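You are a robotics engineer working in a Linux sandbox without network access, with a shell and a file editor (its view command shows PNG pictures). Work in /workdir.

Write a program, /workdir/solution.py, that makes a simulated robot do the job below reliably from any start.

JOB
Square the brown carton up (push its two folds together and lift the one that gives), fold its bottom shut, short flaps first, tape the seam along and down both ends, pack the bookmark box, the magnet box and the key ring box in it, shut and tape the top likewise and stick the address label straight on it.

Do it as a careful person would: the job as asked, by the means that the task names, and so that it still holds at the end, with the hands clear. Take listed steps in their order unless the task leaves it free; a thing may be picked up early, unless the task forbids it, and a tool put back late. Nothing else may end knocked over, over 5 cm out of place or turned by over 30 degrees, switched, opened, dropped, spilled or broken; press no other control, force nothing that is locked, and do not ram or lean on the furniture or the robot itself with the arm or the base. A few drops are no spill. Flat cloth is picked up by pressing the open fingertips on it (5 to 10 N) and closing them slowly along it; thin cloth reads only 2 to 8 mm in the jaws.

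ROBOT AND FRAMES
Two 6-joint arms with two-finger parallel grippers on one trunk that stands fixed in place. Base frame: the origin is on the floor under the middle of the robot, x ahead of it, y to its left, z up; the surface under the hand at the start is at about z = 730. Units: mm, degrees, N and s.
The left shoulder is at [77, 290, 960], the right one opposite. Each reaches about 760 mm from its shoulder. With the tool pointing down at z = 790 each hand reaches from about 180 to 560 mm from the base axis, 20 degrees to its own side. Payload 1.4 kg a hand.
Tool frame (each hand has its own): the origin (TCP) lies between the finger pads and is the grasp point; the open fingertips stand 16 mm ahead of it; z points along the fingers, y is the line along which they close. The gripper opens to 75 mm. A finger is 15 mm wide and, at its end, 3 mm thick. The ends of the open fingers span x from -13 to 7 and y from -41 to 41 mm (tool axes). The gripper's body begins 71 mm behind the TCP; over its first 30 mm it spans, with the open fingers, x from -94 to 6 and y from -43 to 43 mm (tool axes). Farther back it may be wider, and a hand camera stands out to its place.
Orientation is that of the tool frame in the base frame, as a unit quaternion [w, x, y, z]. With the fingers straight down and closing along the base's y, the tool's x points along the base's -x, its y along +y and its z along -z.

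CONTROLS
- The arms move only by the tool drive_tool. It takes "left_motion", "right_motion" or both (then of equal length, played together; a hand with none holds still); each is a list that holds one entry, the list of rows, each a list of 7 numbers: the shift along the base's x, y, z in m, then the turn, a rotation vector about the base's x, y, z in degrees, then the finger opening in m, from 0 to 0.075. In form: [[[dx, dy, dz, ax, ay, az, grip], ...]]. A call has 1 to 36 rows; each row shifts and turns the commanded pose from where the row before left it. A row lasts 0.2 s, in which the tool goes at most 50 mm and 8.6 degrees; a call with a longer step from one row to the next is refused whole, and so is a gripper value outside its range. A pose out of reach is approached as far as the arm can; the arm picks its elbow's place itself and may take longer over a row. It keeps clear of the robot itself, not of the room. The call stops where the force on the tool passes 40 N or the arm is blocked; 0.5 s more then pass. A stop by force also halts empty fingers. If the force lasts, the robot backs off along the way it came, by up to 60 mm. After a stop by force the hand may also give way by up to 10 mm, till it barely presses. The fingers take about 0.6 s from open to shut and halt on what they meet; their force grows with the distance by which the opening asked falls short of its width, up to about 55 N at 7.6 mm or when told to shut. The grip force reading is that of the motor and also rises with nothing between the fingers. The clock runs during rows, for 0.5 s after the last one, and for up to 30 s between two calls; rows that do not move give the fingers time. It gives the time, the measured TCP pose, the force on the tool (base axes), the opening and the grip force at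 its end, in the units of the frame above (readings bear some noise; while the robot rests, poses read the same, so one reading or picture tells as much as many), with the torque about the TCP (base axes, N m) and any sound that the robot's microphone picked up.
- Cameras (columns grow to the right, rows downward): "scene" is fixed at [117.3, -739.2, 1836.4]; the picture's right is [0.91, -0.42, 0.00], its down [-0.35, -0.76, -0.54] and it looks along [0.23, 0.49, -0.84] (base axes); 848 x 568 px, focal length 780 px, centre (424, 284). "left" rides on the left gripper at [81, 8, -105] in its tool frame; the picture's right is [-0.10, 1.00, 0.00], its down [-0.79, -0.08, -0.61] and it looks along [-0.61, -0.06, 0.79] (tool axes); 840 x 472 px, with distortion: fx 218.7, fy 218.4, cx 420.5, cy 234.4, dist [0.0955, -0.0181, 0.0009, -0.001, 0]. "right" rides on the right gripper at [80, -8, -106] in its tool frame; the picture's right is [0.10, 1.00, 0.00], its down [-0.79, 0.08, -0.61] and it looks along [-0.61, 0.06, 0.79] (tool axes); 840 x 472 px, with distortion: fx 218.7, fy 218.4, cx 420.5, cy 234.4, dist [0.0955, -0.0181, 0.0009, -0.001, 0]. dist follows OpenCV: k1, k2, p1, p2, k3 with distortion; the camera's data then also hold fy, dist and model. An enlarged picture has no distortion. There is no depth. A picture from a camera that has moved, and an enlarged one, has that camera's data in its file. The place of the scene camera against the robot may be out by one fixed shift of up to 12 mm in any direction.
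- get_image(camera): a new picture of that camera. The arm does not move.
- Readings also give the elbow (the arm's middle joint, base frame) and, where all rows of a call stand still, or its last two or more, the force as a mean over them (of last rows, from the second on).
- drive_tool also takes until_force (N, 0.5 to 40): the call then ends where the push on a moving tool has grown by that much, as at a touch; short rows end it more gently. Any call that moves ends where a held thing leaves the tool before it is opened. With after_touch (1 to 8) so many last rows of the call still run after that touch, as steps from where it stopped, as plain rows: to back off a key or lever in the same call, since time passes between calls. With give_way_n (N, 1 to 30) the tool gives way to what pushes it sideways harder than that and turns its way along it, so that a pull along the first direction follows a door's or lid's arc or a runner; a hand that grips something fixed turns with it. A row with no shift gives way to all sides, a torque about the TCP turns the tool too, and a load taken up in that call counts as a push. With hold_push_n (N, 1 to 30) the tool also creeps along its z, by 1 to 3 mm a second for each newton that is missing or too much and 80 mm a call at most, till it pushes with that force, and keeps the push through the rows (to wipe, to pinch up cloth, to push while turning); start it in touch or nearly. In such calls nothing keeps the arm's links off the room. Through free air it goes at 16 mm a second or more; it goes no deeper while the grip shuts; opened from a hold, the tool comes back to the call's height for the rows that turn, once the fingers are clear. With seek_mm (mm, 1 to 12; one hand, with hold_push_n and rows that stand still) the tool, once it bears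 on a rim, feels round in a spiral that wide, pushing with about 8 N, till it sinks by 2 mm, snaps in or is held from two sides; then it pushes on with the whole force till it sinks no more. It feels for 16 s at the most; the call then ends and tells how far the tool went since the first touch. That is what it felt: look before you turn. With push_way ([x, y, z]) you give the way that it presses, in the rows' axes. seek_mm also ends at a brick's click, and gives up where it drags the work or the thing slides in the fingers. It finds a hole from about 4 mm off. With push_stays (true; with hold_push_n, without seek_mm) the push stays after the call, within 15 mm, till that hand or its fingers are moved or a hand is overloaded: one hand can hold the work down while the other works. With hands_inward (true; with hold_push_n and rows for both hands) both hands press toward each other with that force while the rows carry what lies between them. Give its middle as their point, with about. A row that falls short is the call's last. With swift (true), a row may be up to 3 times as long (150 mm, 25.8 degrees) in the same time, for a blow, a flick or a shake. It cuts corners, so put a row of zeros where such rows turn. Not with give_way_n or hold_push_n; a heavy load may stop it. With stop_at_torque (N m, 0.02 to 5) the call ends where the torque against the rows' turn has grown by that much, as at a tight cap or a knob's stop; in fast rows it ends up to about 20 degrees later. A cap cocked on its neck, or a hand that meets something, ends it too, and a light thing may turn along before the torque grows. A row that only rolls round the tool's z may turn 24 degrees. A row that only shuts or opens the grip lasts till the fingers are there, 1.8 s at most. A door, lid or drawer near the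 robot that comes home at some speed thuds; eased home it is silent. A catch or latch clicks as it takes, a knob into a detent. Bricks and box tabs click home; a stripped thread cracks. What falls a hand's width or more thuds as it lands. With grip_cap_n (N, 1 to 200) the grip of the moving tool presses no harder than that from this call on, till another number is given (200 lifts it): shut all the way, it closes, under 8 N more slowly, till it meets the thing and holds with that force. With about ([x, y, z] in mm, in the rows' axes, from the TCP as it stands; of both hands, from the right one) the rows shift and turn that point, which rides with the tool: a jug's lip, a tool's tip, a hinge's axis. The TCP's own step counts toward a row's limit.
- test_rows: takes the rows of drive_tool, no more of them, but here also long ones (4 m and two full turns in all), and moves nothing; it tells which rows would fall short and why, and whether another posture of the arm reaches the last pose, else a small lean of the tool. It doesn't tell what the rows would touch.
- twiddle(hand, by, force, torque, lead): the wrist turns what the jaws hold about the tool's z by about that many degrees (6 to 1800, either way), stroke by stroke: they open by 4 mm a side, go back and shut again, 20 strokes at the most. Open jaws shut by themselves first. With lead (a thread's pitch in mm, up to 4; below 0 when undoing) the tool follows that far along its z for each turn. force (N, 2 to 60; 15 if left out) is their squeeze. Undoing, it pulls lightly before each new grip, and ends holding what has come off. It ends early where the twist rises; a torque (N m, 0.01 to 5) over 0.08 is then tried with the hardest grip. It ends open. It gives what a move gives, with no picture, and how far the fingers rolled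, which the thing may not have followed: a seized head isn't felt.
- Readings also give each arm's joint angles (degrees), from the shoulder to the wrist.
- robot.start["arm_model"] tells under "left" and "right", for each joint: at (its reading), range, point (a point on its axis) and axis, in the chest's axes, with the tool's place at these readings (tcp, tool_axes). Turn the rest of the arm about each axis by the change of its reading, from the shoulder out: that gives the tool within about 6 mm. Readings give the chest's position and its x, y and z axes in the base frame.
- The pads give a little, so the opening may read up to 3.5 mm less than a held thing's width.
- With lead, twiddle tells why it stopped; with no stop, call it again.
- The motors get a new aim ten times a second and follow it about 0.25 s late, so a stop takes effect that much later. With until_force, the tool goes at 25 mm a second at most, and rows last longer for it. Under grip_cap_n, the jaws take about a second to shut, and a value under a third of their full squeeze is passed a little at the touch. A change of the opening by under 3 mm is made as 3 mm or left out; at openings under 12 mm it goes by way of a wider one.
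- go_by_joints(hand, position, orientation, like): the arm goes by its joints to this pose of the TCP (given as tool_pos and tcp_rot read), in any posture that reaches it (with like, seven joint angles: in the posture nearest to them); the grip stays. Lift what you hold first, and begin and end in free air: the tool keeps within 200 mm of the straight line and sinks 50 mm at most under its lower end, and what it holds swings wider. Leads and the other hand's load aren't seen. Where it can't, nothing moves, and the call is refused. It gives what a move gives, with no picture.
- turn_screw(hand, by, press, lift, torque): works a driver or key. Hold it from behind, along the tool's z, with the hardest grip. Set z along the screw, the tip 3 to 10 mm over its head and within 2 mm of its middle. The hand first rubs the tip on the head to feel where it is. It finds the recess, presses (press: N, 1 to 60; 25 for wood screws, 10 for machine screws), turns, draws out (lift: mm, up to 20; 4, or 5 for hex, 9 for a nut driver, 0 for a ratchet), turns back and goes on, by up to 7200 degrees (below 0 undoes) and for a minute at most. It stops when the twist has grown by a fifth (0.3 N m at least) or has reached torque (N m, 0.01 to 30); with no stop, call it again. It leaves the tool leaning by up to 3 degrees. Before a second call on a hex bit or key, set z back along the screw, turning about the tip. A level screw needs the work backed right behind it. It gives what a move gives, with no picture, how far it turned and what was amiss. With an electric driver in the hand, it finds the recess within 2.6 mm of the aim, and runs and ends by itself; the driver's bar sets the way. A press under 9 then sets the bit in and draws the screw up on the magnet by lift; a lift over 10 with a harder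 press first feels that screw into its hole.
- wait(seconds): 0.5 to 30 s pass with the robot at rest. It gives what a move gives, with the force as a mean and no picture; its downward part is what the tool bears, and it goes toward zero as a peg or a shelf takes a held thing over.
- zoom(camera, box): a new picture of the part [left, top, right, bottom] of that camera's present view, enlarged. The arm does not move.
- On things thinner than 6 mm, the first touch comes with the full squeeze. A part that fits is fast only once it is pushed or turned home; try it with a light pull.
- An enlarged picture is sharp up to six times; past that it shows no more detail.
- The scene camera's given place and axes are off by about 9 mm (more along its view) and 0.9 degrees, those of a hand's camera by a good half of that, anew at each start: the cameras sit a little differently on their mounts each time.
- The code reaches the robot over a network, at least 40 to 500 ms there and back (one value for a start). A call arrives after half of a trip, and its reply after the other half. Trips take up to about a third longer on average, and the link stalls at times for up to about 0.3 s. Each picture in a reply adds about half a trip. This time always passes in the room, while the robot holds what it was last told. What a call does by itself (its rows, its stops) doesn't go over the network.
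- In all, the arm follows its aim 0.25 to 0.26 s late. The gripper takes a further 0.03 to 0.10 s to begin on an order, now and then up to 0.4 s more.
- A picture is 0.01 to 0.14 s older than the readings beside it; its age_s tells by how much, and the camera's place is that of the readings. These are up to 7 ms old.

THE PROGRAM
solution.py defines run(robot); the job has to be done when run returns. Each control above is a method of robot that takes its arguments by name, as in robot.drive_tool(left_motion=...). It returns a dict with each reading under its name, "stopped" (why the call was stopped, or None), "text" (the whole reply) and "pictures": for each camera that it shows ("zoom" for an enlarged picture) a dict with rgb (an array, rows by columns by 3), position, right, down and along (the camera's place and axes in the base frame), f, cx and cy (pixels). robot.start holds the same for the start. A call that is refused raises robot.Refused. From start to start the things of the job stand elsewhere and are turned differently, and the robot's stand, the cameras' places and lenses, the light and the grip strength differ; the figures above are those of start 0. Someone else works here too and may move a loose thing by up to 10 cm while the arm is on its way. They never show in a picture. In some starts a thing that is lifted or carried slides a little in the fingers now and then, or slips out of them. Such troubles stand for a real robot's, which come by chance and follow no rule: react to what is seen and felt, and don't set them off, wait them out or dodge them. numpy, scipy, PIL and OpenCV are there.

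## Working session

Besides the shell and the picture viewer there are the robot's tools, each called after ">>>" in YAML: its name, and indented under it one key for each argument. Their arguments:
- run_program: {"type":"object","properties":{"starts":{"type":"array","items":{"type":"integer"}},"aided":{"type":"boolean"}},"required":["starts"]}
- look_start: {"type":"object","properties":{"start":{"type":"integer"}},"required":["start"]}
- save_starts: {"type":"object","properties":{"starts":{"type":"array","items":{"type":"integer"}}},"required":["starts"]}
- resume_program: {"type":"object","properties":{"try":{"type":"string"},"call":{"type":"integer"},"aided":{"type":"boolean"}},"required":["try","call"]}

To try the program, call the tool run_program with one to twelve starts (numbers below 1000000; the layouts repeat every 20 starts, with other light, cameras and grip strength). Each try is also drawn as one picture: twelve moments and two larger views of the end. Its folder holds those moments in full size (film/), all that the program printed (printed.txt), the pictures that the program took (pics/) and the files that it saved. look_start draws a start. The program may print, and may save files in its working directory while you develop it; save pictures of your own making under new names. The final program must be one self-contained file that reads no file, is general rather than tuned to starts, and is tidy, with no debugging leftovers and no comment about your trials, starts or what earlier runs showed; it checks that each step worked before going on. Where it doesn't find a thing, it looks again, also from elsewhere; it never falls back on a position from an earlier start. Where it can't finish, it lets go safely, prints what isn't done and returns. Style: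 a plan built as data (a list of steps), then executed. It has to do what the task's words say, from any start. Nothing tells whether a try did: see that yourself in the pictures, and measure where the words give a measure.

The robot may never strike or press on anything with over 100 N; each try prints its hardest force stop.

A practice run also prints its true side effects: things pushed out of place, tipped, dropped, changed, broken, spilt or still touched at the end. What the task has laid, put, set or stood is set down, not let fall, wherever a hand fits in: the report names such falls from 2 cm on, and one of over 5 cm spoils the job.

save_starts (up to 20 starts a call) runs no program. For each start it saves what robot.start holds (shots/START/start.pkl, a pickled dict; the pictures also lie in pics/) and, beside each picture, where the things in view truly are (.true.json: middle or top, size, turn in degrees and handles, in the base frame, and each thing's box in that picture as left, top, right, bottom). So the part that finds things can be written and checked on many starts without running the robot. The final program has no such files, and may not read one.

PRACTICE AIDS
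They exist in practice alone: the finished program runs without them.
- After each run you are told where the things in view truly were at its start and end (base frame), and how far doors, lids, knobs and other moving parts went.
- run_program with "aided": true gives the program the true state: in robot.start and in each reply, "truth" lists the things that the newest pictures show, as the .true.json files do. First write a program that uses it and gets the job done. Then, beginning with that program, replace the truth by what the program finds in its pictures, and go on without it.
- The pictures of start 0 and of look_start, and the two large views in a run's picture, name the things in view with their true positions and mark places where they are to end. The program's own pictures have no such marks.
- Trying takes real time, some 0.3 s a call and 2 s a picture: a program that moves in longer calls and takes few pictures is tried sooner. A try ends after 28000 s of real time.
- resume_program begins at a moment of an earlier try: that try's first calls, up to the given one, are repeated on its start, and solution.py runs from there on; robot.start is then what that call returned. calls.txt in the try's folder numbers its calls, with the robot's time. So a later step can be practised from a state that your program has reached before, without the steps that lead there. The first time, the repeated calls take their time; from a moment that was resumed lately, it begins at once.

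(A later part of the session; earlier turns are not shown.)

>>> run_program:
  starts: [616,617,618,619,620,621,622,623]

```text
start 616: the program ran to its end; ended at 1757 s after 970 calls; force stops 0; side effects: none; picture: runs/122_start616/film.png
truly, at the start (base frame, mm): brown carton middle [382.0, -249.0, 732.0], turned -85.0 degrees; bookmark box middle [480.0, 97.0, 742.0], turned 80.0 degrees; brown carton inside top [337.0, -253.0, 813.0], turned -85.0 degrees; magnet box middle [557.0, -94.0, 746.0], turned -72.0 degrees; key ring box middle [381.0, -82.0, 744.0], turned -164.0 degrees; address label middle [592.0, 67.0, 805.0], turned -69.0 degrees; chipboard gift tag middle [290.0, 540.0, 761.0], turned -7.0 degrees; brown carton left bottom flap middle [292.0, -227.0, 738.0], turned to 0.0 degrees (shut 90.0, open 0.0); brown carton front bottom flap middle [291.0, -258.0, 732.0], turned to 0.0 degrees (shut 90.0, open 0.0); brown carton left wall middle [379.0, -219.0, 738.0], turned to 2.0 degrees (shut 90.0, open 0.0); kitchen scale tare button middle [315.0, 624.0, 779.0], slid to -0.0 (shut 0.0, open 2.0); brown carton left top flap middle [466.0, -211.0, 738.0], turned to 0.0 degrees (shut 90.0, open 0.0); brown carton front top flap middle [473.0, -241.0, 732.0], turned to 0.0 degrees (shut 90.0, open 0.0); brown carton back bottom flap middle [306.0, -417.0, 741.0], turned to 0.0 degrees (shut 90.0, open 0.0); brown carton back wall middle [397.0, -408.0, 741.0], turned to 178.0 degrees (shut 90.0, open 0.0); brown carton back top flap middle [488.0, -400.0, 741.0], turned to 0.0 degrees (shut 90.0, open 0.0)
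truly, at the end (base frame, mm): brown carton middle [471.0, -42.0, 782.0], turned -45.0 degrees; address label middle [450.0, -79.0, 835.0], turned -138.0 degrees; teal tape gun middle [472.0, -602.0, 759.0], turned 10.0 degrees
truly, parts that move: brown carton left bottom flap turns from 90 (shut) to 0 (open) degrees: 0 at the start, 0 to 134.5 on the way, 89.7 at the end; brown carton front bottom flap turns from 90 (shut) to 0 (open) degrees: 0 at the start, -1.2 to 90.3 on the way, 90 at the end; brown carton left wall turns from 90 (shut) to 0 (open) degrees: 2 at the start, 2 to 131.2 on the way, 87.7 at the end; kitchen scale tare button slides from 0 (shut) to 2 (open) mm: -0 at the start, -0 to -0 on the way, -0 at the end; brown carton left top flap turns from 90 (shut) to 0 (open) degrees: 0 at the start, -0.6 to 134.9 on the way, 90 at the end; brown carton front top flap turns from 90 (shut) to 0 (open) degrees: 0 at the start, -2.6 to 90.3 on the way, 90.3 at the end; brown carton back bottom flap turns from 90 (shut) to 0 (open) degrees: 0 at the start, -8.7 to 90.3 on the way, 90 at the end; brown carton back wall turns from 90 (shut) to 0 (open) degrees: 178 at the start, 48.8 to 178 on the way, 92.3 at the end
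About to set the boxes aside: the key ring box has moved.
Trying to pack the magnet box: stopped in row 4 (left hand): the held thing left the tool.
Trying to tape the top: stopped in row 16 (right hand): the held thing left the tool.
Trying to tape the top: the tape gun's handle is not between the fingers.
Trying to tape the top: the tape gun's handle is not between the fingers.
Trying to tape the top: the tape gun's handle is not between the fingers.
Trying to tape the top: the tape gun's handle is not between the fingers.
Trying to tape the top: stopped in row 22 (right hand): the held thing left the tool.
The carton is packed, taped shut and labelled.

start 617: the program ran to its end; ended at 1629 s after 943 calls; force stops 0; side effects: none; picture: runs/122_start617/film.png
truly, at the start (base frame, mm): brown carton middle [469.0, -199.0, 732.0], turned -77.0 degrees; bookmark box middle [562.0, 95.0, 742.0], turned 78.0 degrees; brown carton inside top [426.0, -209.0, 813.0], turned -77.0 degrees; magnet box middle [446.0, 3.0, 746.0], turned -178.0 degrees; key ring box middle [364.0, 123.0, 744.0], turned 138.0 degrees; address label middle [676.0, 41.0, 805.0], turned -53.0 degrees; brown carton left bottom flap middle [377.0, -189.0, 738.0], turned to 0.0 degrees (shut 90.0, open 0.0); brown carton front bottom flap middle [380.0, -220.0, 732.0], turned to 0.0 degrees (shut 90.0, open 0.0); chipboard gift tag middle [340.0, 590.0, 761.0], turned -7.0 degrees; brown carton left wall middle [462.0, -170.0, 738.0], turned to 2.0 degrees (shut 90.0, open 0.0); chipboard gift tag middle [170.0, 590.0, 761.0], turned 6.0 degrees; brown carton back bottom flap middle [416.0, -375.0, 741.0], turned to 0.0 degrees (shut 90.0, open 0.0); brown carton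 back wall middle [505.0, -355.0, 741.0], turned to 178.0 degrees (shut 90.0, open 0.0); kitchen scale tare button middle [365.0, 674.0, 779.0], slid to -0.0 (shut 0.0, open 2.0); brown carton left top flap middle [548.0, -150.0, 738.0], turned to 0.0 degrees (shut 90.0, open 0.0); brown carton front top flap middle [558.0, -179.0, 732.0], turned to 0.0 degrees (shut 90.0, open 0.0)
truly, at the end (base frame, mm): brown carton middle [457.0, -82.0, 782.0], turned -38.0 degrees; address label middle [437.0, -124.0, 836.0], turned -125.0 degrees; teal tape gun middle [462.0, -588.0, 759.0], turned 18.0 degrees; brown carton back wall middle [361.0, -214.0, 782.0], turned to 92.2 degrees (shut 90.0, open 0.0); brown carton back top flap middle [386.0, -182.0, 833.0], turned to 90.2 degrees (shut 90.0, open 0.0)
truly, parts that move: brown carton left bottom flap turns from 90 (shut) to 0 (open) degrees: 0 at the start, 0 to 135.4 on the way, 89.7 at the end; brown carton front bottom flap turns from 90 (shut) to 0 (open) degrees: 0 at the start, 0 to 90.3 on the way, 90 at the end; brown carton left wall turns from 90 (shut) to 0 (open) degrees: 2 at the start, 2 to 131.1 on the way, 87.8 at the end; brown carton back bottom flap turns from 90 (shut) to 0 (open) degrees: 0 at the start, -7.6 to 90.3 on the way, 90 at the end; brown carton back wall turns from 90 (shut) to 0 (open) degrees: 178 at the start, 48.9 to 178 on the way, 92.2 at the end; kitchen scale tare button slides from 0 (shut) to 2 (open) mm: -0 at the start, -0 to -0 on the way, -0 at the end; brown carton left top flap turns from 90 (shut) to 0 (open) degrees: 0 at the start, 0 to 132.2 on the way, 90 at the end; brown carton front top flap turns from 90 (shut) to 0 (open) degrees: 0 at the start, -2.7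 to 90.3 on the way, 90.3 at the end
Trying to square the carton up: the carton's folds do not give.
The carton is packed, taped shut and labelled.

start 618: the program ran to its end; ended at 1407 s after 839 calls; force stops 0; side effects: none; picture: runs/122_start618/film.png
truly, at the start (base frame, mm): brown carton middle [329.0, -267.0, 732.0], turned -84.0 degrees; bookmark box middle [264.0, 142.0, 742.0], turned -30.0 degrees; brown carton inside top [285.0, -271.0, 813.0], turned -84.0 degrees; magnet box middle [403.0, -23.0, 746.0], turned 31.0 degrees; key ring box middle [253.0, -82.0, 744.0], turned 53.0 degrees; address label middle [554.0, -7.0, 805.0], turned -65.0 degrees; brown carton left wall middle [326.0, -237.0, 738.0], turned to 2.0 degrees (shut 90.0, open 0.0); brown carton back wall middle [345.0, -426.0, 741.0], turned to 178.0 degrees (shut 90.0, open 0.0); brown carton front top flap middle [420.0, -257.0, 732.0], turned to 0.0 degrees (shut 90.0, open 0.0); brown carton left top flap middle [413.0, -228.0, 738.0], turned to 0.0 degrees (shut 90.0, open 0.0); brown carton back top flap middle [436.0, -417.0, 741.0], turned to 0.0 degrees (shut 90.0, open 0.0); brown carton front bottom flap middle [238.0, -276.0, 732.0], turned to 0.0 degrees (shut 90.0, open 0.0); brown carton left bottom flap middle [239.0, -245.0, 738.0], turned to 0.0 degrees (shut 90.0, open 0.0); brown carton right wall middle [348.0, -456.0, 735.0], turned to 2.0 degrees (shut 90.0, open 0.0); brown carton back bottom flap middle [254.0, -435.0, 741.0], turned to 0.0 degrees (shut 90.0, open 0.0); brown carton right top flap middle [435.0, -447.0, 735.0], turned to -0.0 degrees (shut 90.0, open 0.0)
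truly, at the end (base frame, mm): brown carton middle [443.0, -162.0, 782.0], turned -38.0 degrees; address label middle [416.0, -203.0, 835.0], turned -124.0 degrees; brown carton back top flap middle [372.0, -263.0, 833.0], turned to 90.2 degrees (shut 90.0, open 0.0); brown carton back wall middle [347.0, -295.0, 782.0], turned to 92.2 degrees (shut 90.0, open 0.0); teal tape gun middle [375.0, -627.0, 759.0], turned 3.0 degrees; brown carton right top flap middle [450.0, -273.0, 829.0], turned to 90.0 degrees (shut 90.0, open 0.0); brown carton left top flap middle [339.0, -184.0, 829.0], turned to 90.0 degrees (shut 90.0, open 0.0); brown carton back bottom flap middle [372.0, -263.0, 732.0], turned to 90.0 degrees (shut 90.0, open 0.0); brown carton front top flap middle [418.0, -194.0, 833.0], turned to 90.3 degrees (shut 90.0, open 0.0); brown carton right wall middle [483.0, -297.0, 782.0], turned to 87.8 degrees (shut 90.0, open 0.0); brown carton left wall middle [306.0, -160.0, 782.0], turned to 87.8 degrees (shut 90.0, open 0.0)
truly, parts that move: brown carton left wall turns from 90 (shut) to 0 (open) degrees: 2 at the start, 2 to 130.6 on the way, 87.8 at the end; brown carton back wall turns from 90 (shut) to 0 (open) degrees: 178 at the start, 49.4 to 178 on the way, 92.2 at the end; brown carton front top flap turns from 90 (shut) to 0 (open) degrees: 0 at the start, -0.9 to 90.3 on the way, 90.3 at the end; brown carton left top flap turns from 90 (shut) to 0 (open) degrees: 0 at the start, -0.6 to 122.2 on the way, 90 at the end; brown carton back top flap turns from 90 (shut) to 0 (open) degrees: 0 at the start, -9.2 to 90.3 on the way, 90.2 at the end; brown carton front bottom flap turns from 90 (shut) to 0 (open) degrees: 0 at the start, 0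 to 90.3 on the way, 90 at the end; brown carton left bottom flap turns from 90 (shut) to 0 (open) degrees: 0 at the start, -0.2 to 135.8 on the way, 89.7 at the end; brown carton right wall turns from 90 (shut) to 0 (open) degrees: 2 at the start, 2 to 130.6 on the way, 87.8 at the end
The carton is packed, taped shut and labelled.

start 619: the program ran to its end; ended at 2091 s after 1017 calls; force stops 0; side effects: none; picture: runs/122_start619/film.png
truly, at the start (base frame, mm): brown carton middle [528.0, -116.0, 732.0], turned -119.0 degrees; bookmark box middle [525.0, 237.0, 742.0], turned -41.0 degrees; brown carton inside top [489.0, -94.0, 813.0], turned -119.0 degrees; magnet box middle [525.0, 88.0, 746.0], turned -44.0 degrees; key ring box middle [384.0, 143.0, 744.0], turned 32.0 degrees; address label middle [690.0, 153.0, 805.0], turned -67.0 degrees; brown carton back bottom flap middle [370.0, -211.0, 741.0], turned to 0.0 degrees (shut 90.0, open 0.0); chipboard gift tag middle [390.0, 640.0, 761.0], turned -7.0 degrees; chipboard gift tag middle [220.0, 640.0, 761.0], turned 6.0 degrees; brown carton front bottom flap middle [448.0, -71.0, 732.0], turned to 0.0 degrees (shut 90.0, open 0.0); brown carton back wall middle [449.0, -256.0, 741.0], turned to 178.0 degrees (shut 90.0, open 0.0); brown carton left bottom flap middle [466.0, -47.0, 738.0], turned to 0.0 degrees (shut 90.0, open 0.0); kitchen scale tare button middle [415.0, 724.0, 779.0], slid to -0.0 (shut 0.0, open 2.0); brown carton left wall middle [542.0, -90.0, 738.0], turned to 2.0 degrees (shut 90.0, open 0.0); brown carton back top flap middle [529.0, -300.0, 741.0], turned to 0.0 degrees (shut 90.0, open 0.0); brown carton front top flap middle [607.0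, -161.0, 732.0], turned to 0.0 degrees (shut 90.0, open 0.0)
truly, at the end (base frame, mm): brown carton middle [485.0, -37.0, 782.0], turned -43.0 degrees; address label middle [461.0, -76.0, 835.0], turned -133.0 degrees; chipboard gift tag middle [390.0, 640.0, 761.0], turned -7.0 degrees
truly, parts that move: brown carton back bottom flap turns from 90 (shut) to 0 (open) degrees: 0 at the start, -11.7 to 90.3 on the way, 90 at the end; brown carton front bottom flap turns from 90 (shut) to 0 (open) degrees: 0 at the start, -0.2 to 90.3 on the way, 90 at the end; brown carton back wall turns from 90 (shut) to 0 (open) degrees: 178 at the start, 49.5 to 178 on the way, 92.4 at the end; brown carton left bottom flap turns from 90 (shut) to 0 (open) degrees: 0 at the start, 0 to 136.7 on the way, 89.7 at the end; kitchen scale tare button slides from 0 (shut) to 2 (open) mm: -0 at the start, -0 to -0 on the way, -0 at the end; brown carton left wall turns from 90 (shut) to 0 (open) degrees: 2 at the start, 2 to 130.5 on the way, 87.6 at the end; brown carton back top flap turns from 90 (shut) to 0 (open) degrees: 0 at the start, -10.5 to 90.3 on the way, 90.2 at the end; brown carton front top flap turns from 90 (shut) to 0 (open) degrees: 0 at the start, -2.2 to 90.3 on the way, 90.3 at the end
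Trying to tape the bottom: stopped in row 14 (right hand): the held thing left the tool.
Trying to tape the bottom: the tape gun can't be found.
Trying to tape the bottom: the tape gun's handle is not between the fingers.
Trying to tape the bottom: the tape gun can't be found.
Trying to tape the bottom: the tape gun can't be found.
Trying to tape the bottom: the tape gun can't be found.
Trying to tape the bottom: the tape gun's handle is not between the fingers.
Trying to check the top's tape: stopped in row 16 (right hand): the held thing left the tool.
Trying to check the top's tape: there is no room to move the tape gun.
The carton is packed, taped shut and labelled.

start 620: the program ran to its end; ended at 1331 s after 780 calls; force stops 0; side effects: none; picture: runs/122_start620/film.png
truly, at the start (base frame, mm): brown carton middle [374.0, -142.0, 732.0], turned -74.0 degrees; bookmark box middle [524.0, 173.0, 742.0], turned 14.0 degrees; brown carton inside top [332.0, -154.0, 813.0], turned -74.0 degrees; magnet box middle [499.0, 50.0, 746.0], turned -18.0 degrees; key ring box middle [341.0, 78.0, 744.0], turned -61.0 degrees; address label middle [680.0, 113.0, 805.0], turned -113.0 degrees; brown carton left bottom flap middle [282.0, -136.0, 738.0], turned to 0.0 degrees (shut 90.0, open 0.0); chipboard gift tag middle [340.0, 640.0, 761.0], turned -7.0 degrees; brown carton front bottom flap middle [287.0, -167.0, 732.0], turned to 0.0 degrees (shut 90.0, open 0.0); brown carton left wall middle [366.0, -113.0, 738.0], turned to 2.0 degrees (shut 90.0, open 0.0); brown carton left top flap middle [450.0, -89.0, 738.0], turned to 0.0 degrees (shut 90.0, open 0.0); kitchen scale tare button middle [365.0, 724.0, 779.0], slid to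 -0.0 (shut 0.0, open 2.0); brown carton front top flap middle [462.0, -116.0, 732.0], turned to 0.0 degrees (shut 90.0, open 0.0); brown carton back bottom flap middle [330.0, -320.0, 741.0], turned to 0.0 degrees (shut 90.0, open 0.0); chipboard gift tag middle [170.0, 640.0, 761.0], turned 6.0 degrees; brown carton back wall middle [418.0, -295.0, 741.0], turned to 178.0 degrees (shut 90.0, open 0.0)
truly, at the end (base frame, mm): brown carton middle [473.0, -29.0, 782.0], turned -37.0 degrees; address label middle [460.0, -73.0, 835.0], turned -127.0 degrees; chipboard gift tag middle [170.0, 640.0, 761.0], turned 6.0 degrees; rubber stamp middle [40.0, 635.0, 797.0], turned 0.0 degrees; chipboard gift tag middle [340.0, 640.0, 761.0], turned -7.0 degrees; ink pad middle [50.0, 770.0, 768.0], turned 90.0 degrees; kitchen scale middle [310.0, 810.0, 769.0], turned 0.0 degrees
truly, parts that move: brown carton left bottom flap turns from 90 (shut) to 0 (open) degrees: 0 at the start, 0 to 133.8 on the way, 89.7 at the end; brown carton front bottom flap turns from 90 (shut) to 0 (open) degrees: 0 at the start, -1.5 to 90.3 on the way, 90 at the end; brown carton left wall turns from 90 (shut) to 0 (open) degrees: 2 at the start, 2 to 130.8 on the way, 87.6 at the end; brown carton left top flap turns from 90 (shut) to 0 (open) degrees: 0 at the start, -0.4 to 136 on the way, 90 at the end; kitchen scale tare button slides from 0 (shut) to 2 (open) mm: -0 at the start, -0 to -0 on the way, -0 at the end; brown carton front top flap turns from 90 (shut) to 0 (open) degrees: 0 at the start, -2.5 to 90.3 on the way, 90.3 at the end; brown carton back bottom flap turns from 90 (shut) to 0 (open) degrees: 0 at the start, -6.6 to 90.3 on the way, 90 at the end; brown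 carton back wall turns from 90 (shut) to 0 (open) degrees: 178 at the start, 49.2 to 178 on the way, 92.4 at the end
Trying to pack the bookmark box: stopped in row 6 (right hand): the held thing left the tool.
The carton is packed, taped shut and labelled.

start 621: the program ran to its end; ended at 1900 s after 1010 calls; force stops 0; side effects: none; picture: runs/122_start621/film.png
truly, at the start (base frame, mm): brown carton middle [322.0, -190.0, 732.0], turned -129.0 degrees; bookmark box middle [321.0, 203.0, 742.0], turned 0.0 degrees; brown carton inside top [287.0, -163.0, 813.0], turned -129.0 degrees; magnet box middle [349.0, 119.0, 746.0], turned -173.0 degrees; key ring box middle [222.0, 60.0, 744.0], turned 163.0 degrees; address label middle [516.0, 87.0, 805.0], turned -108.0 degrees; label feeder middle [540.0, 79.0, 767.0], turned -108.0 degrees; brown carton left bottom flap middle [272.0, -112.0, 738.0], turned to 0.0 degrees (shut 90.0, open 0.0); brown carton left wall middle [341.0, -167.0, 738.0], turned to 2.0 degrees (shut 90.0, open 0.0); brown carton front bottom flap middle [250.0, -133.0, 732.0], turned to 0.0 degrees (shut 90.0, open 0.0); brown carton back wall middle [222.0, -315.0, 741.0], turned to 178.0 degrees (shut 90.0, open 0.0); brown carton left top flap middle [409.0, -222.0, 738.0], turned to 0.0 degrees (shut 90.0, open 0.0); brown carton back bottom flap middle [151.0, -258.0, 741.0], turned to 0.0 degrees (shut 90.0, open 0.0); brown carton front top flap middle [393.0, -248.0, 732.0], turned to 0.0 degrees (shut 90.0, open 0.0); brown carton right wall middle [203.0, -339.0, 735.0], turned to 2.0 degrees (shut 90.0, open 0.0); brown carton back top flap middle [293.0, -372.0, 741.0], turned to 0.0 degrees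 (shut 90.0, open 0.0)
truly, at the end (base frame, mm): brown carton middle [431.0, -174.0, 782.0], turned -59.0 degrees; address label middle [391.0, -208.0, 835.0], turned -150.0 degrees; teal tape gun middle [361.0, -615.0, 759.0], turned 12.0 degrees; brown carton back top flap middle [327.0, -240.0, 833.0], turned to 90.2 degrees (shut 90.0, open 0.0); brown carton back wall middle [292.0, -261.0, 782.0], turned to 91.5 degrees (shut 90.0, open 0.0); brown carton right top flap middle [397.0, -279.0, 829.0], turned to 90.0 degrees (shut 90.0, open 0.0); brown carton right wall middle [419.0, -313.0, 782.0], turned to 88.5 degrees (shut 90.0, open 0.0); brown carton front top flap middle [396.0, -194.0, 833.0], turned to 90.3 degrees (shut 90.0, open 0.0); brown carton left top flap middle [326.0, -155.0, 829.0], turned to 90.0 degrees (shut 90.0, open 0.0)
truly, parts that move: brown carton left bottom flap turns from 90 (shut) to 0 (open) degrees: 0 at the start, -0.3 to 134.3 on the way, 89.7 at the end; brown carton left wall turns from 90 (shut) to 0 (open) degrees: 2 at the start, 2 to 131.6 on the way, 88.5 at the end; brown carton front bottom flap turns from 90 (shut) to 0 (open) degrees: 0 at the start, -2.3 to 90.3 on the way, 90 at the end; brown carton back wall turns from 90 (shut) to 0 (open) degrees: 178 at the start, 48.4 to 178 on the way, 91.5 at the end; brown carton left top flap turns from 90 (shut) to 0 (open) degrees: 0 at the start, -1.2 to 130.9 on the way, 90 at the end; brown carton back bottom flap turns from 90 (shut) to 0 (open) degrees: 0 at the start, -11 to 90.3 on the way, 90 at the end; brown carton front top flap turns from 90 (shut) to 0 (open) degrees: 0 at the start, -3.4 to 90.3 on the way, 90.3 at the end; brown carton right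 wall turns from 90 (shut) to 0 (open) degrees: 2 at the start, 2 to 131.6 on the way, 88.5 at the end
About to set the boxes aside: the magnet box has moved.
About to square the carton up: the carton has moved.
About to square the carton up: the carton has moved.
Trying to tape the bottom: the tape gun has caught on something.
Trying to tape the bottom: no free way for the left hand.
The carton is packed, taped shut and labelled.

start 622: the program ran to its end; ended at 1722 s after 964 calls; force stops 0; side effects: none; picture: runs/122_start622/film.png
truly, at the start (base frame, mm): brown carton middle [471.0, -127.0, 732.0], turned -101.0 degrees; bookmark box middle [405.0, 201.0, 742.0], turned -27.0 degrees; brown carton inside top [427.0, -119.0, 813.0], turned -101.0 degrees; magnet box middle [498.0, 89.0, 746.0], turned 7.0 degrees; key ring box middle [310.0, 8.0, 744.0], turned -177.0 degrees; address label middle [671.0, 44.0, 805.0], turned -61.0 degrees; chipboard gift tag middle [340.0, 590.0, 761.0], turned -7.0 degrees; brown carton back bottom flap middle [351.0, -267.0, 741.0], turned to 0.0 degrees (shut 90.0, open 0.0); brown carton back wall middle [441.0, -284.0, 741.0], turned to 178.0 degrees (shut 90.0, open 0.0); brown carton right bottom flap middle [350.0, -298.0, 735.0], turned to -0.0 degrees (shut 90.0, open 0.0); brown carton front bottom flap middle [381.0, -110.0, 732.0], turned to 0.0 degrees (shut 90.0, open 0.0); kitchen scale tare button middle [365.0, 674.0, 779.0], slid to -0.0 (shut 0.0, open 2.0); brown carton left bottom flap middle [391.0, -81.0, 738.0], turned to 0.0 degrees (shut 90.0, open 0.0); brown carton right wall middle [436.0, -314.0, 735.0], turned to 2.0 degrees (shut 90.0, open 0.0); brown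 carton left wall middle [476.0, -98.0, 738.0], turned to 2.0 degrees (shut 90.0, open 0.0); chipboard gift tag middle [170.0, 590.0, 761.0], turned 6.0 degrees
truly, at the end (base frame, mm): brown carton middle [480.0, -75.0, 782.0], turned -39.0 degrees; address label middle [462.0, -118.0, 835.0], turned -128.0 degrees; chipboard gift tag middle [170.0, 590.0, 761.0], turned 6.0 degrees; rubber stamp middle [40.0, 585.0, 797.0], turned 0.0 degrees; chipboard gift tag middle [340.0, 590.0, 761.0], turned -7.0 degrees; kitchen scale tare button middle [365.0, 674.0, 779.0], slid to -0.0 (shut 0.0, open 2.0); ink pad middle [50.0, 720.0, 768.0], turned 90.0 degrees; kitchen scale middle [310.0, 760.0, 769.0], turned 0.0 degrees; teal tape gun middle [484.0, -533.0, 759.0], turned 6.0 degrees; brown carton back wall middle [382.0, -206.0, 782.0], turned to 92.4 degrees (shut 90.0, open 0.0); brown carton back top flap middle [408.0, -175.0, 833.0], turned to 90.2 degrees (shut 90.0, open 0.0)
truly, parts that move: brown carton back bottom flap turns from 90 (shut) to 0 (open) degrees: 0 at the start, -7.2 to 90.3 on the way, 90 at the end; brown carton back wall turns from 90 (shut) to 0 (open) degrees: 178 at the start, 49.5 to 178 on the way, 92.4 at the end; brown carton right bottom flap turns from 90 (shut) to 0 (open) degrees: -0 at the start, -0.4 to 136.3 on the way, 89.7 at the end; brown carton front bottom flap turns from 90 (shut) to 0 (open) degrees: 0 at the start, -1 to 90.3 on the way, 90 at the end; kitchen scale tare button slides from 0 (shut) to 2 (open) mm: -0 at the start, -0 to -0 on the way, -0 at the end; brown carton left bottom flap turns from 90 (shut) to 0 (open) degrees: 0 at the start, -0.2 to 134.1 on the way, 89.7 at the end; brown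 carton right wall turns from 90 (shut) to 0 (open) degrees: 2 at the start, 2 to 130.5 on the way, 87.6 at the end; brown carton left wall turns from 90 (shut) to 0 (open) degrees: 2 at the start, 2 to 130.5 on the way, 87.6 at the end
Trying to pack the key ring box: something stopped the key ring box on its way into the carton.
Trying to pack the key ring box: stopped in row 8 (right hand): the held thing left the tool.
Trying to tape the top: stopped in row 15 (right hand): the held thing left the tool.
Trying to tape the top: stopped in row 6 (right hand): the held thing left the tool.
Trying to tape the top: stopped in row 35 (right hand): the held thing left the tool.
The carton is packed, taped shut and labelled.

start 623: the program ran to its end; ended at 1466 s after 845 calls; force stops 0; side effects: none; picture: runs/122_start623/film.png
truly, at the start (base frame, mm): bookmark box middle [434.0, 127.0, 742.0], turned 64.0 degrees; brown carton inside top [358.0, -181.0, 813.0], turned -97.0 degrees; magnet box middle [391.0, -8.0, 746.0], turned 178.0 degrees; key ring box middle [268.0, 52.0, 744.0], turned 111.0 degrees; address label middle [547.0, 82.0, 805.0], turned -87.0 degrees; brown carton left wall middle [406.0, -156.0, 738.0], turned to 2.0 degrees (shut 90.0, open 0.0); brown carton left bottom flap middle [319.0, -145.0, 738.0], turned to 0.0 degrees (shut 90.0, open 0.0); brown carton front bottom flap middle [312.0, -175.0, 732.0], turned to 0.0 degrees (shut 90.0, open 0.0); brown carton left top flap middle [493.0, -167.0, 738.0], turned to 0.0 degrees (shut 90.0, open 0.0); brown carton front top flap middle [493.0, -197.0, 732.0], turned to 0.0 degrees (shut 90.0, open 0.0); brown carton back wall middle [383.0, -345.0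, 741.0], turned to 178.0 degrees (shut 90.0, open 0.0); chipboard gift tag middle [240.0, 590.0, 761.0], turned -7.0 degrees; brown carton back bottom flap middle [292.0, -334.0, 741.0], turned to 0.0 degrees (shut 90.0, open 0.0); brown carton right wall middle [379.0, -375.0, 735.0], turned to 2.0 degrees (shut 90.0, open 0.0); brown carton back top flap middle [473.0, -356.0, 741.0], turned to 0.0 degrees (shut 90.0, open 0.0); brown carton right bottom flap middle [292.0, -364.0, 735.0], turned to -0.0 degrees (shut 90.0, open 0.0)
truly, at the end (base frame, mm): brown carton middle [470.0, -79.0, 782.0], turned -47.0 degrees; address label middle [439.0, -116.0, 835.0], turned -139.0 degrees; teal tape gun middle [353.0, -544.0, 759.0], turned 26.0 degrees; brown carton back wall middle [355.0, -195.0, 782.0], turned to 92.2 degrees (shut 90.0, open 0.0); brown carton back top flap middle [385.0, -168.0, 833.0], turned to 90.2 degrees (shut 90.0, open 0.0)
truly, parts that move: brown carton left wall turns from 90 (shut) to 0 (open) degrees: 2 at the start, 2 to 131.8 on the way, 87.7 at the end; brown carton left bottom flap turns from 90 (shut) to 0 (open) degrees: 0 at the start, 0 to 132.1 on the way, 89.7 at the end; brown carton front bottom flap turns from 90 (shut) to 0 (open) degrees: 0 at the start, -0.5 to 90.3 on the way, 90 at the end; brown carton left top flap turns from 90 (shut) to 0 (open) degrees: 0 at the start, -0.3 to 134.5 on the way, 90 at the end; brown carton front top flap turns from 90 (shut) to 0 (open) degrees: 0 at the start, -2.5 to 90.3 on the way, 90.3 at the end; brown carton back wall turns from 90 (shut) to 0 (open) degrees: 178 at the start, 48.2 to 178 on the way, 92.2 at the end; brown carton back bottom flap turns from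 90 (shut) to 0 (open) degrees: 0 at the start, -9.1 to 90.3 on the way, 90 at the end; brown carton right wall turns from 90 (shut) to 0 (open) degrees: 2 at the start, 2 to 131.8 on the way, 87.7 at the end
About to set the boxes aside: the magnet box has moved.
Trying to pack the key ring box: something stopped the key ring box on its way into the carton.
The carton is packed, taped shut and labelled.
```

```bash
cd /workdir/dev; cmp ../solution.py ../w/solution_122.py && echo same; cat vf.py pv.py; python3 vf.py 122_start616 122_start617 122_start619 122_start621
```

```text
same
"""vf.py RUN_startN ... : close-ups of a final-build try: bottom ends, top ends, label"""
import sys,glob,json,os,cv2,numpy as np
rows=[]
for r in sys.argv[1:]:
    num=lambda f:int(os.path.basename(f).split('_')[0])
    fs=sorted(glob.glob(f'/workdir/runs/{r}/pics/*.png'),key=num); fs=[f for f in fs if 'scene' not in f]; N=[num(f) for f in fs]
    J=[json.load(open(f[:-4]+'.json')) for f in fs]; P=np.array([j['position'] for j in J])
    pairs=[k for k in range(30,len(fs)-1) if 'left' in fs[k] and 'right' in fs[k+1] and N[k]-N[k-1]>44 and N[k-1]-N[k-2]==1]
    def cut(k,w=330,h=210,f=300):
        im=cv2.imread(fs[k]); j=J[k]; R=np.array([j['right'],j['down'],j['along']]); z=R[2]*np.cos(.5)-R[1]*np.sin(.5); x=np.cross(z,[0,0,1]); x/=np.linalg.norm(x); y=np.cross(z,x)
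        u,v=np.meshgrid(np.arange(w)-w/2,np.arange(h)-h/2); d=(u[...,None]*x+v[...,None]*y+f*z)@R.T; q=d[...,:2]/d[...,2:]; r2=(q**2).sum(-1,keepdims=True)
        q=q*(1+j['dist'][0]*r2+j['dist'][1]*r2**2)*j['f']+(j['cx'],j['cy']); o=cv2.remap(im,q.astype('f4'),None,cv2.INTER_CUBIC)
        o=np.clip(o*(140/np.median(o[...,2])),0,255).astype('u1'); cv2.putText(o,r[9:]+' '+os.path.basename(fs[k])[:-4],(3,14),0,.5,(255,255,255)); return o
    print(r,[N[k] for k in pairs])
    gap=np.argmax(np.diff(pairs)); b,t=pairs[gap],pairs[-1]
    lab=[k for k in range(t+2,len(fs)) if 'right' in fs[k] and J[k]['along'][1]>.1 and P[k,1]>-480 and N[k]-N[k-1]>11][-1]
    rows.append(np.hstack([cut(k) for k in (b,b+1,t,t+1,lab)]))
cv2.imwrite('/workdir/w/a.png',np.vstack(rows))
"""pv.py RUN_startN n1 n2 ... : raw pictures by file number"""
import sys,glob,cv2,numpy as np
I=[]
for n in sys.argv[2:]:
    f=glob.glob(f'/workdir/runs/{sys.argv[1]}/pics/{int(n):03d}_*.png')[0]; im=cv2.resize(cv2.imread(f),(560,315),interpolation=cv2.INTER_AREA); cv2.putText(im,f.split('/')[-1],(3,14),0,.5,(255,255,255)); I.append(im)
I+=[I[0]*0]*(-len(I)%3); cv2.imwrite('/workdir/w/a.png',np.vstack([np.hstack(I[k:k+3]) for k in range(0,len(I),3)]))
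122_start616 [402, 946]
122_start617 [449, 807, 897]
122_start619 [524, 856, 997]
122_start621 [613, 982]
```

View /workdir/w/a.png

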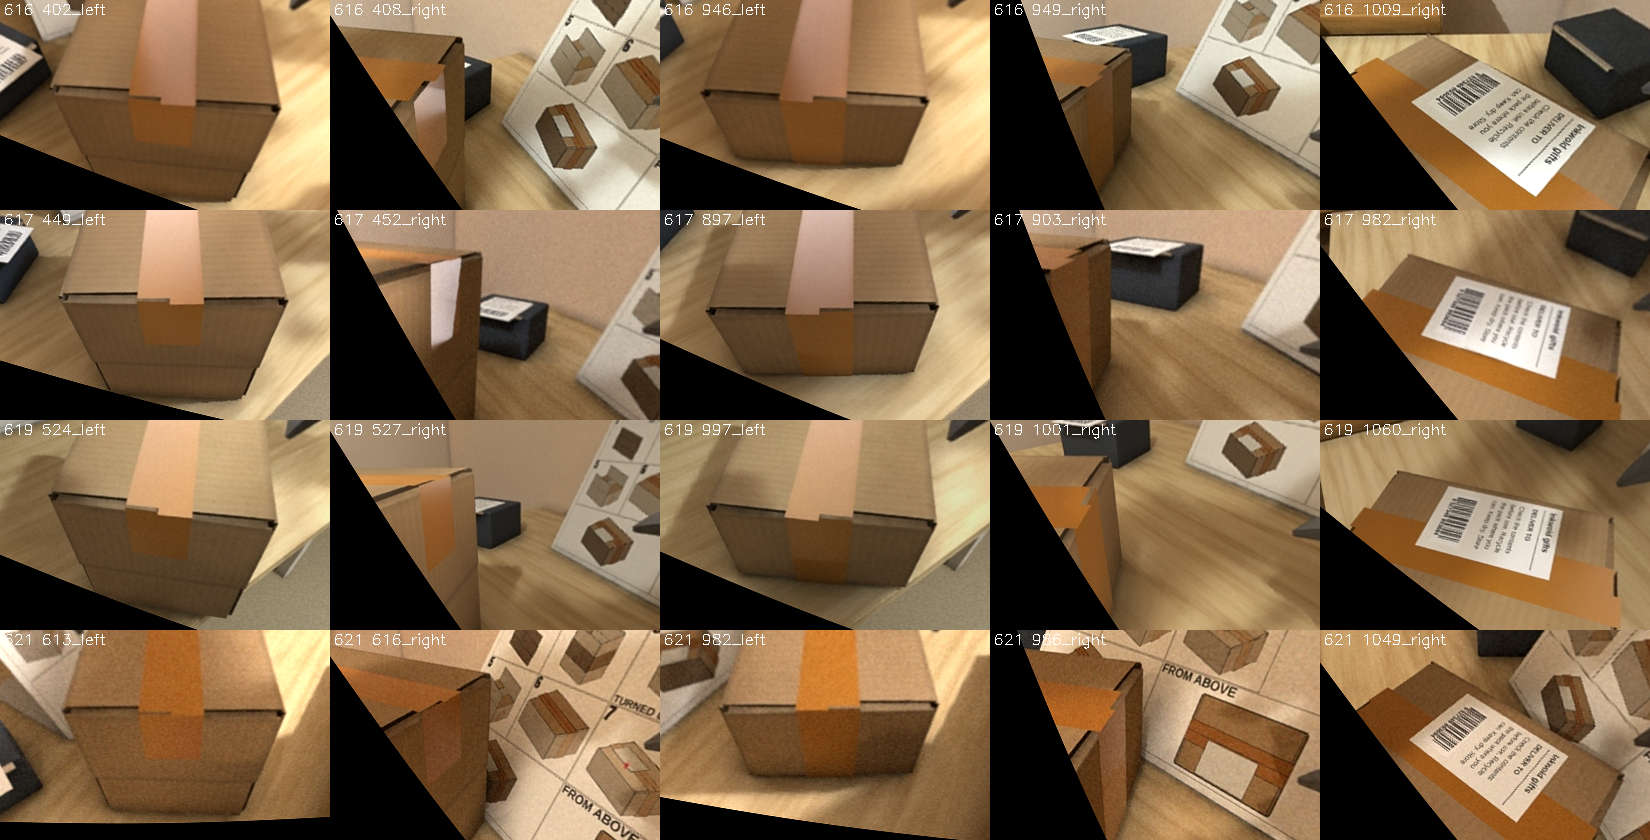

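```bash
cd /workdir/dev; python3 vf.py 122_start618 122_start620 122_start622 122_start623; for s in 616 619 621; do echo $s; grep wait ../runs/122_start$s/calls.txt | tr '\n' ';'; echo; done; ls ../runs/122_start619/pics | grep png | sed 's/_\(.\).*/\1/' | sort -n | awk '$1+0>270 && $1+0<470' | tr '\n' ' '; echo; ls ../runs/122_start616/pics | grep png | sed 's/_\(.\).*/\1/' | sort -n | awk '$1+0>670 && $1+0<890' | tr '\n' ' '
```

```text
122_start618 [411, 787]
122_start620 [375, 751]
122_start622 [371]
616
482 859.7 s wait;659 1165.3 s wait;693 1241.8 s wait;709 1281.9 s wait;728 1324.6 s wait;768 1404.3 s wait;787 1451.5 s wait;
619
231 490.4 s wait;254 547.9 s wait;277 592.8 s wait;299 651.7 s wait;317 703.4 s wait;340 760.6 s wait;363 813.5 s wait;819 1709.6 s wait;829 1733.6 s wait;
621
374 728.4 s wait;459 872.3 s wait;
271r 274r 277r 281r 283r 286r 288r 292r 297r 299r 301r 305r 308r 322r 324r 327r 329r 332r 336r 338r 340r 344r 346r 349r 351r 353r 355r 357r 359r 364r 367r 370r 373r 375r 377r 381r 384r 388r 390r 392r 394r 397r 399r 412r 414r 417r 419r 437r 439r 451r 453r 455r 465l 466r 
680l 689l 698l 699r 701r 703r 715r 717r 719r 721r 735r 738r 750r 752r 754r 756r 766r 768r 771r 774r 787r 789r 792r 795r 812r 814r 827r 829r 831r 834r 847r 849r 851r 853r 855r 871r 873r 876r 888l 889r Traceback (most recent call last):
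  File "/workdir/dev/vf.py", line 15, in <module>
    gap=np.argmax(np.diff(pairs)); b,t=pairs[gap],pairs[-1]
    return _wrapfunc(a, 'argmax', axis=axis, out=out, **kwds)
    return bound(*args, **kwds)
ValueError: attempt to get argmax of an empty sequence
```

View /workdir/w/a.png

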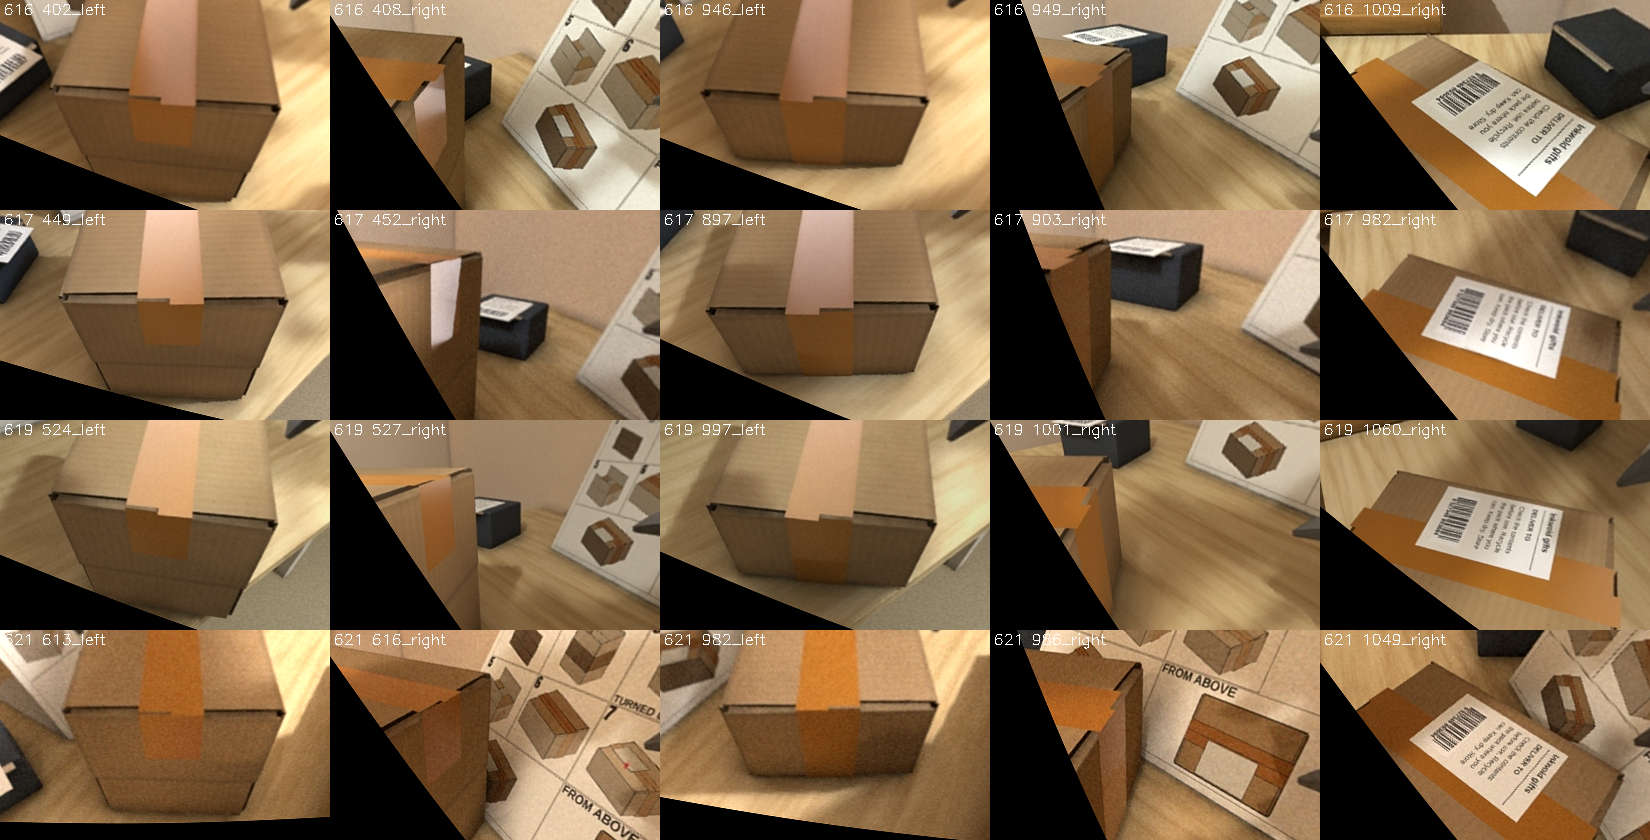

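```bash
cd /workdir/dev; ls ../runs/122_start622/pics | grep png | sed 's/_\(.\).*/\1/' | sort -n | awk '$1+0>800' | tr '\n' ' '; echo; python3 - <<'EOF'
s=open('vf.py').read()
s=s.replace("    def cut(","    if len(pairs)<2: pairs.append([k for k in range(30,len(fs)-1) if 'left' in fs[k] and 'right' in fs[k+1] and N[k+1]-N[k]<9 and N[k]<N[-1]-50][-1])\n    def cut(")
open('vf.py','w').write(s)
EOF
python3 vf.py 122_start618 122_start620 122_start622 122_start623; cp ../w/a.png ../w/b.png; python3 pv.py 122_start619 271 274 277 299 308 322 399 412 417; cp ../w/a.png ../w/c.png; python3 pv.py 122_start616 715 717 719 735 738 750 752 768 787
```

```text
801r 803r 813r 815r 817r 820r 831l 832r 883r 885r 887r 889r 891r 906r 910r 925r 928l 931r 934l 938r 944l 945r 954l 955r 960l 971r 972r 993r 1006r 1008r 1011r 1025r 
122_start618 [411, 787]
122_start620 [375, 751]
122_start622 [371, 954]
122_start623 [417, 806]
```

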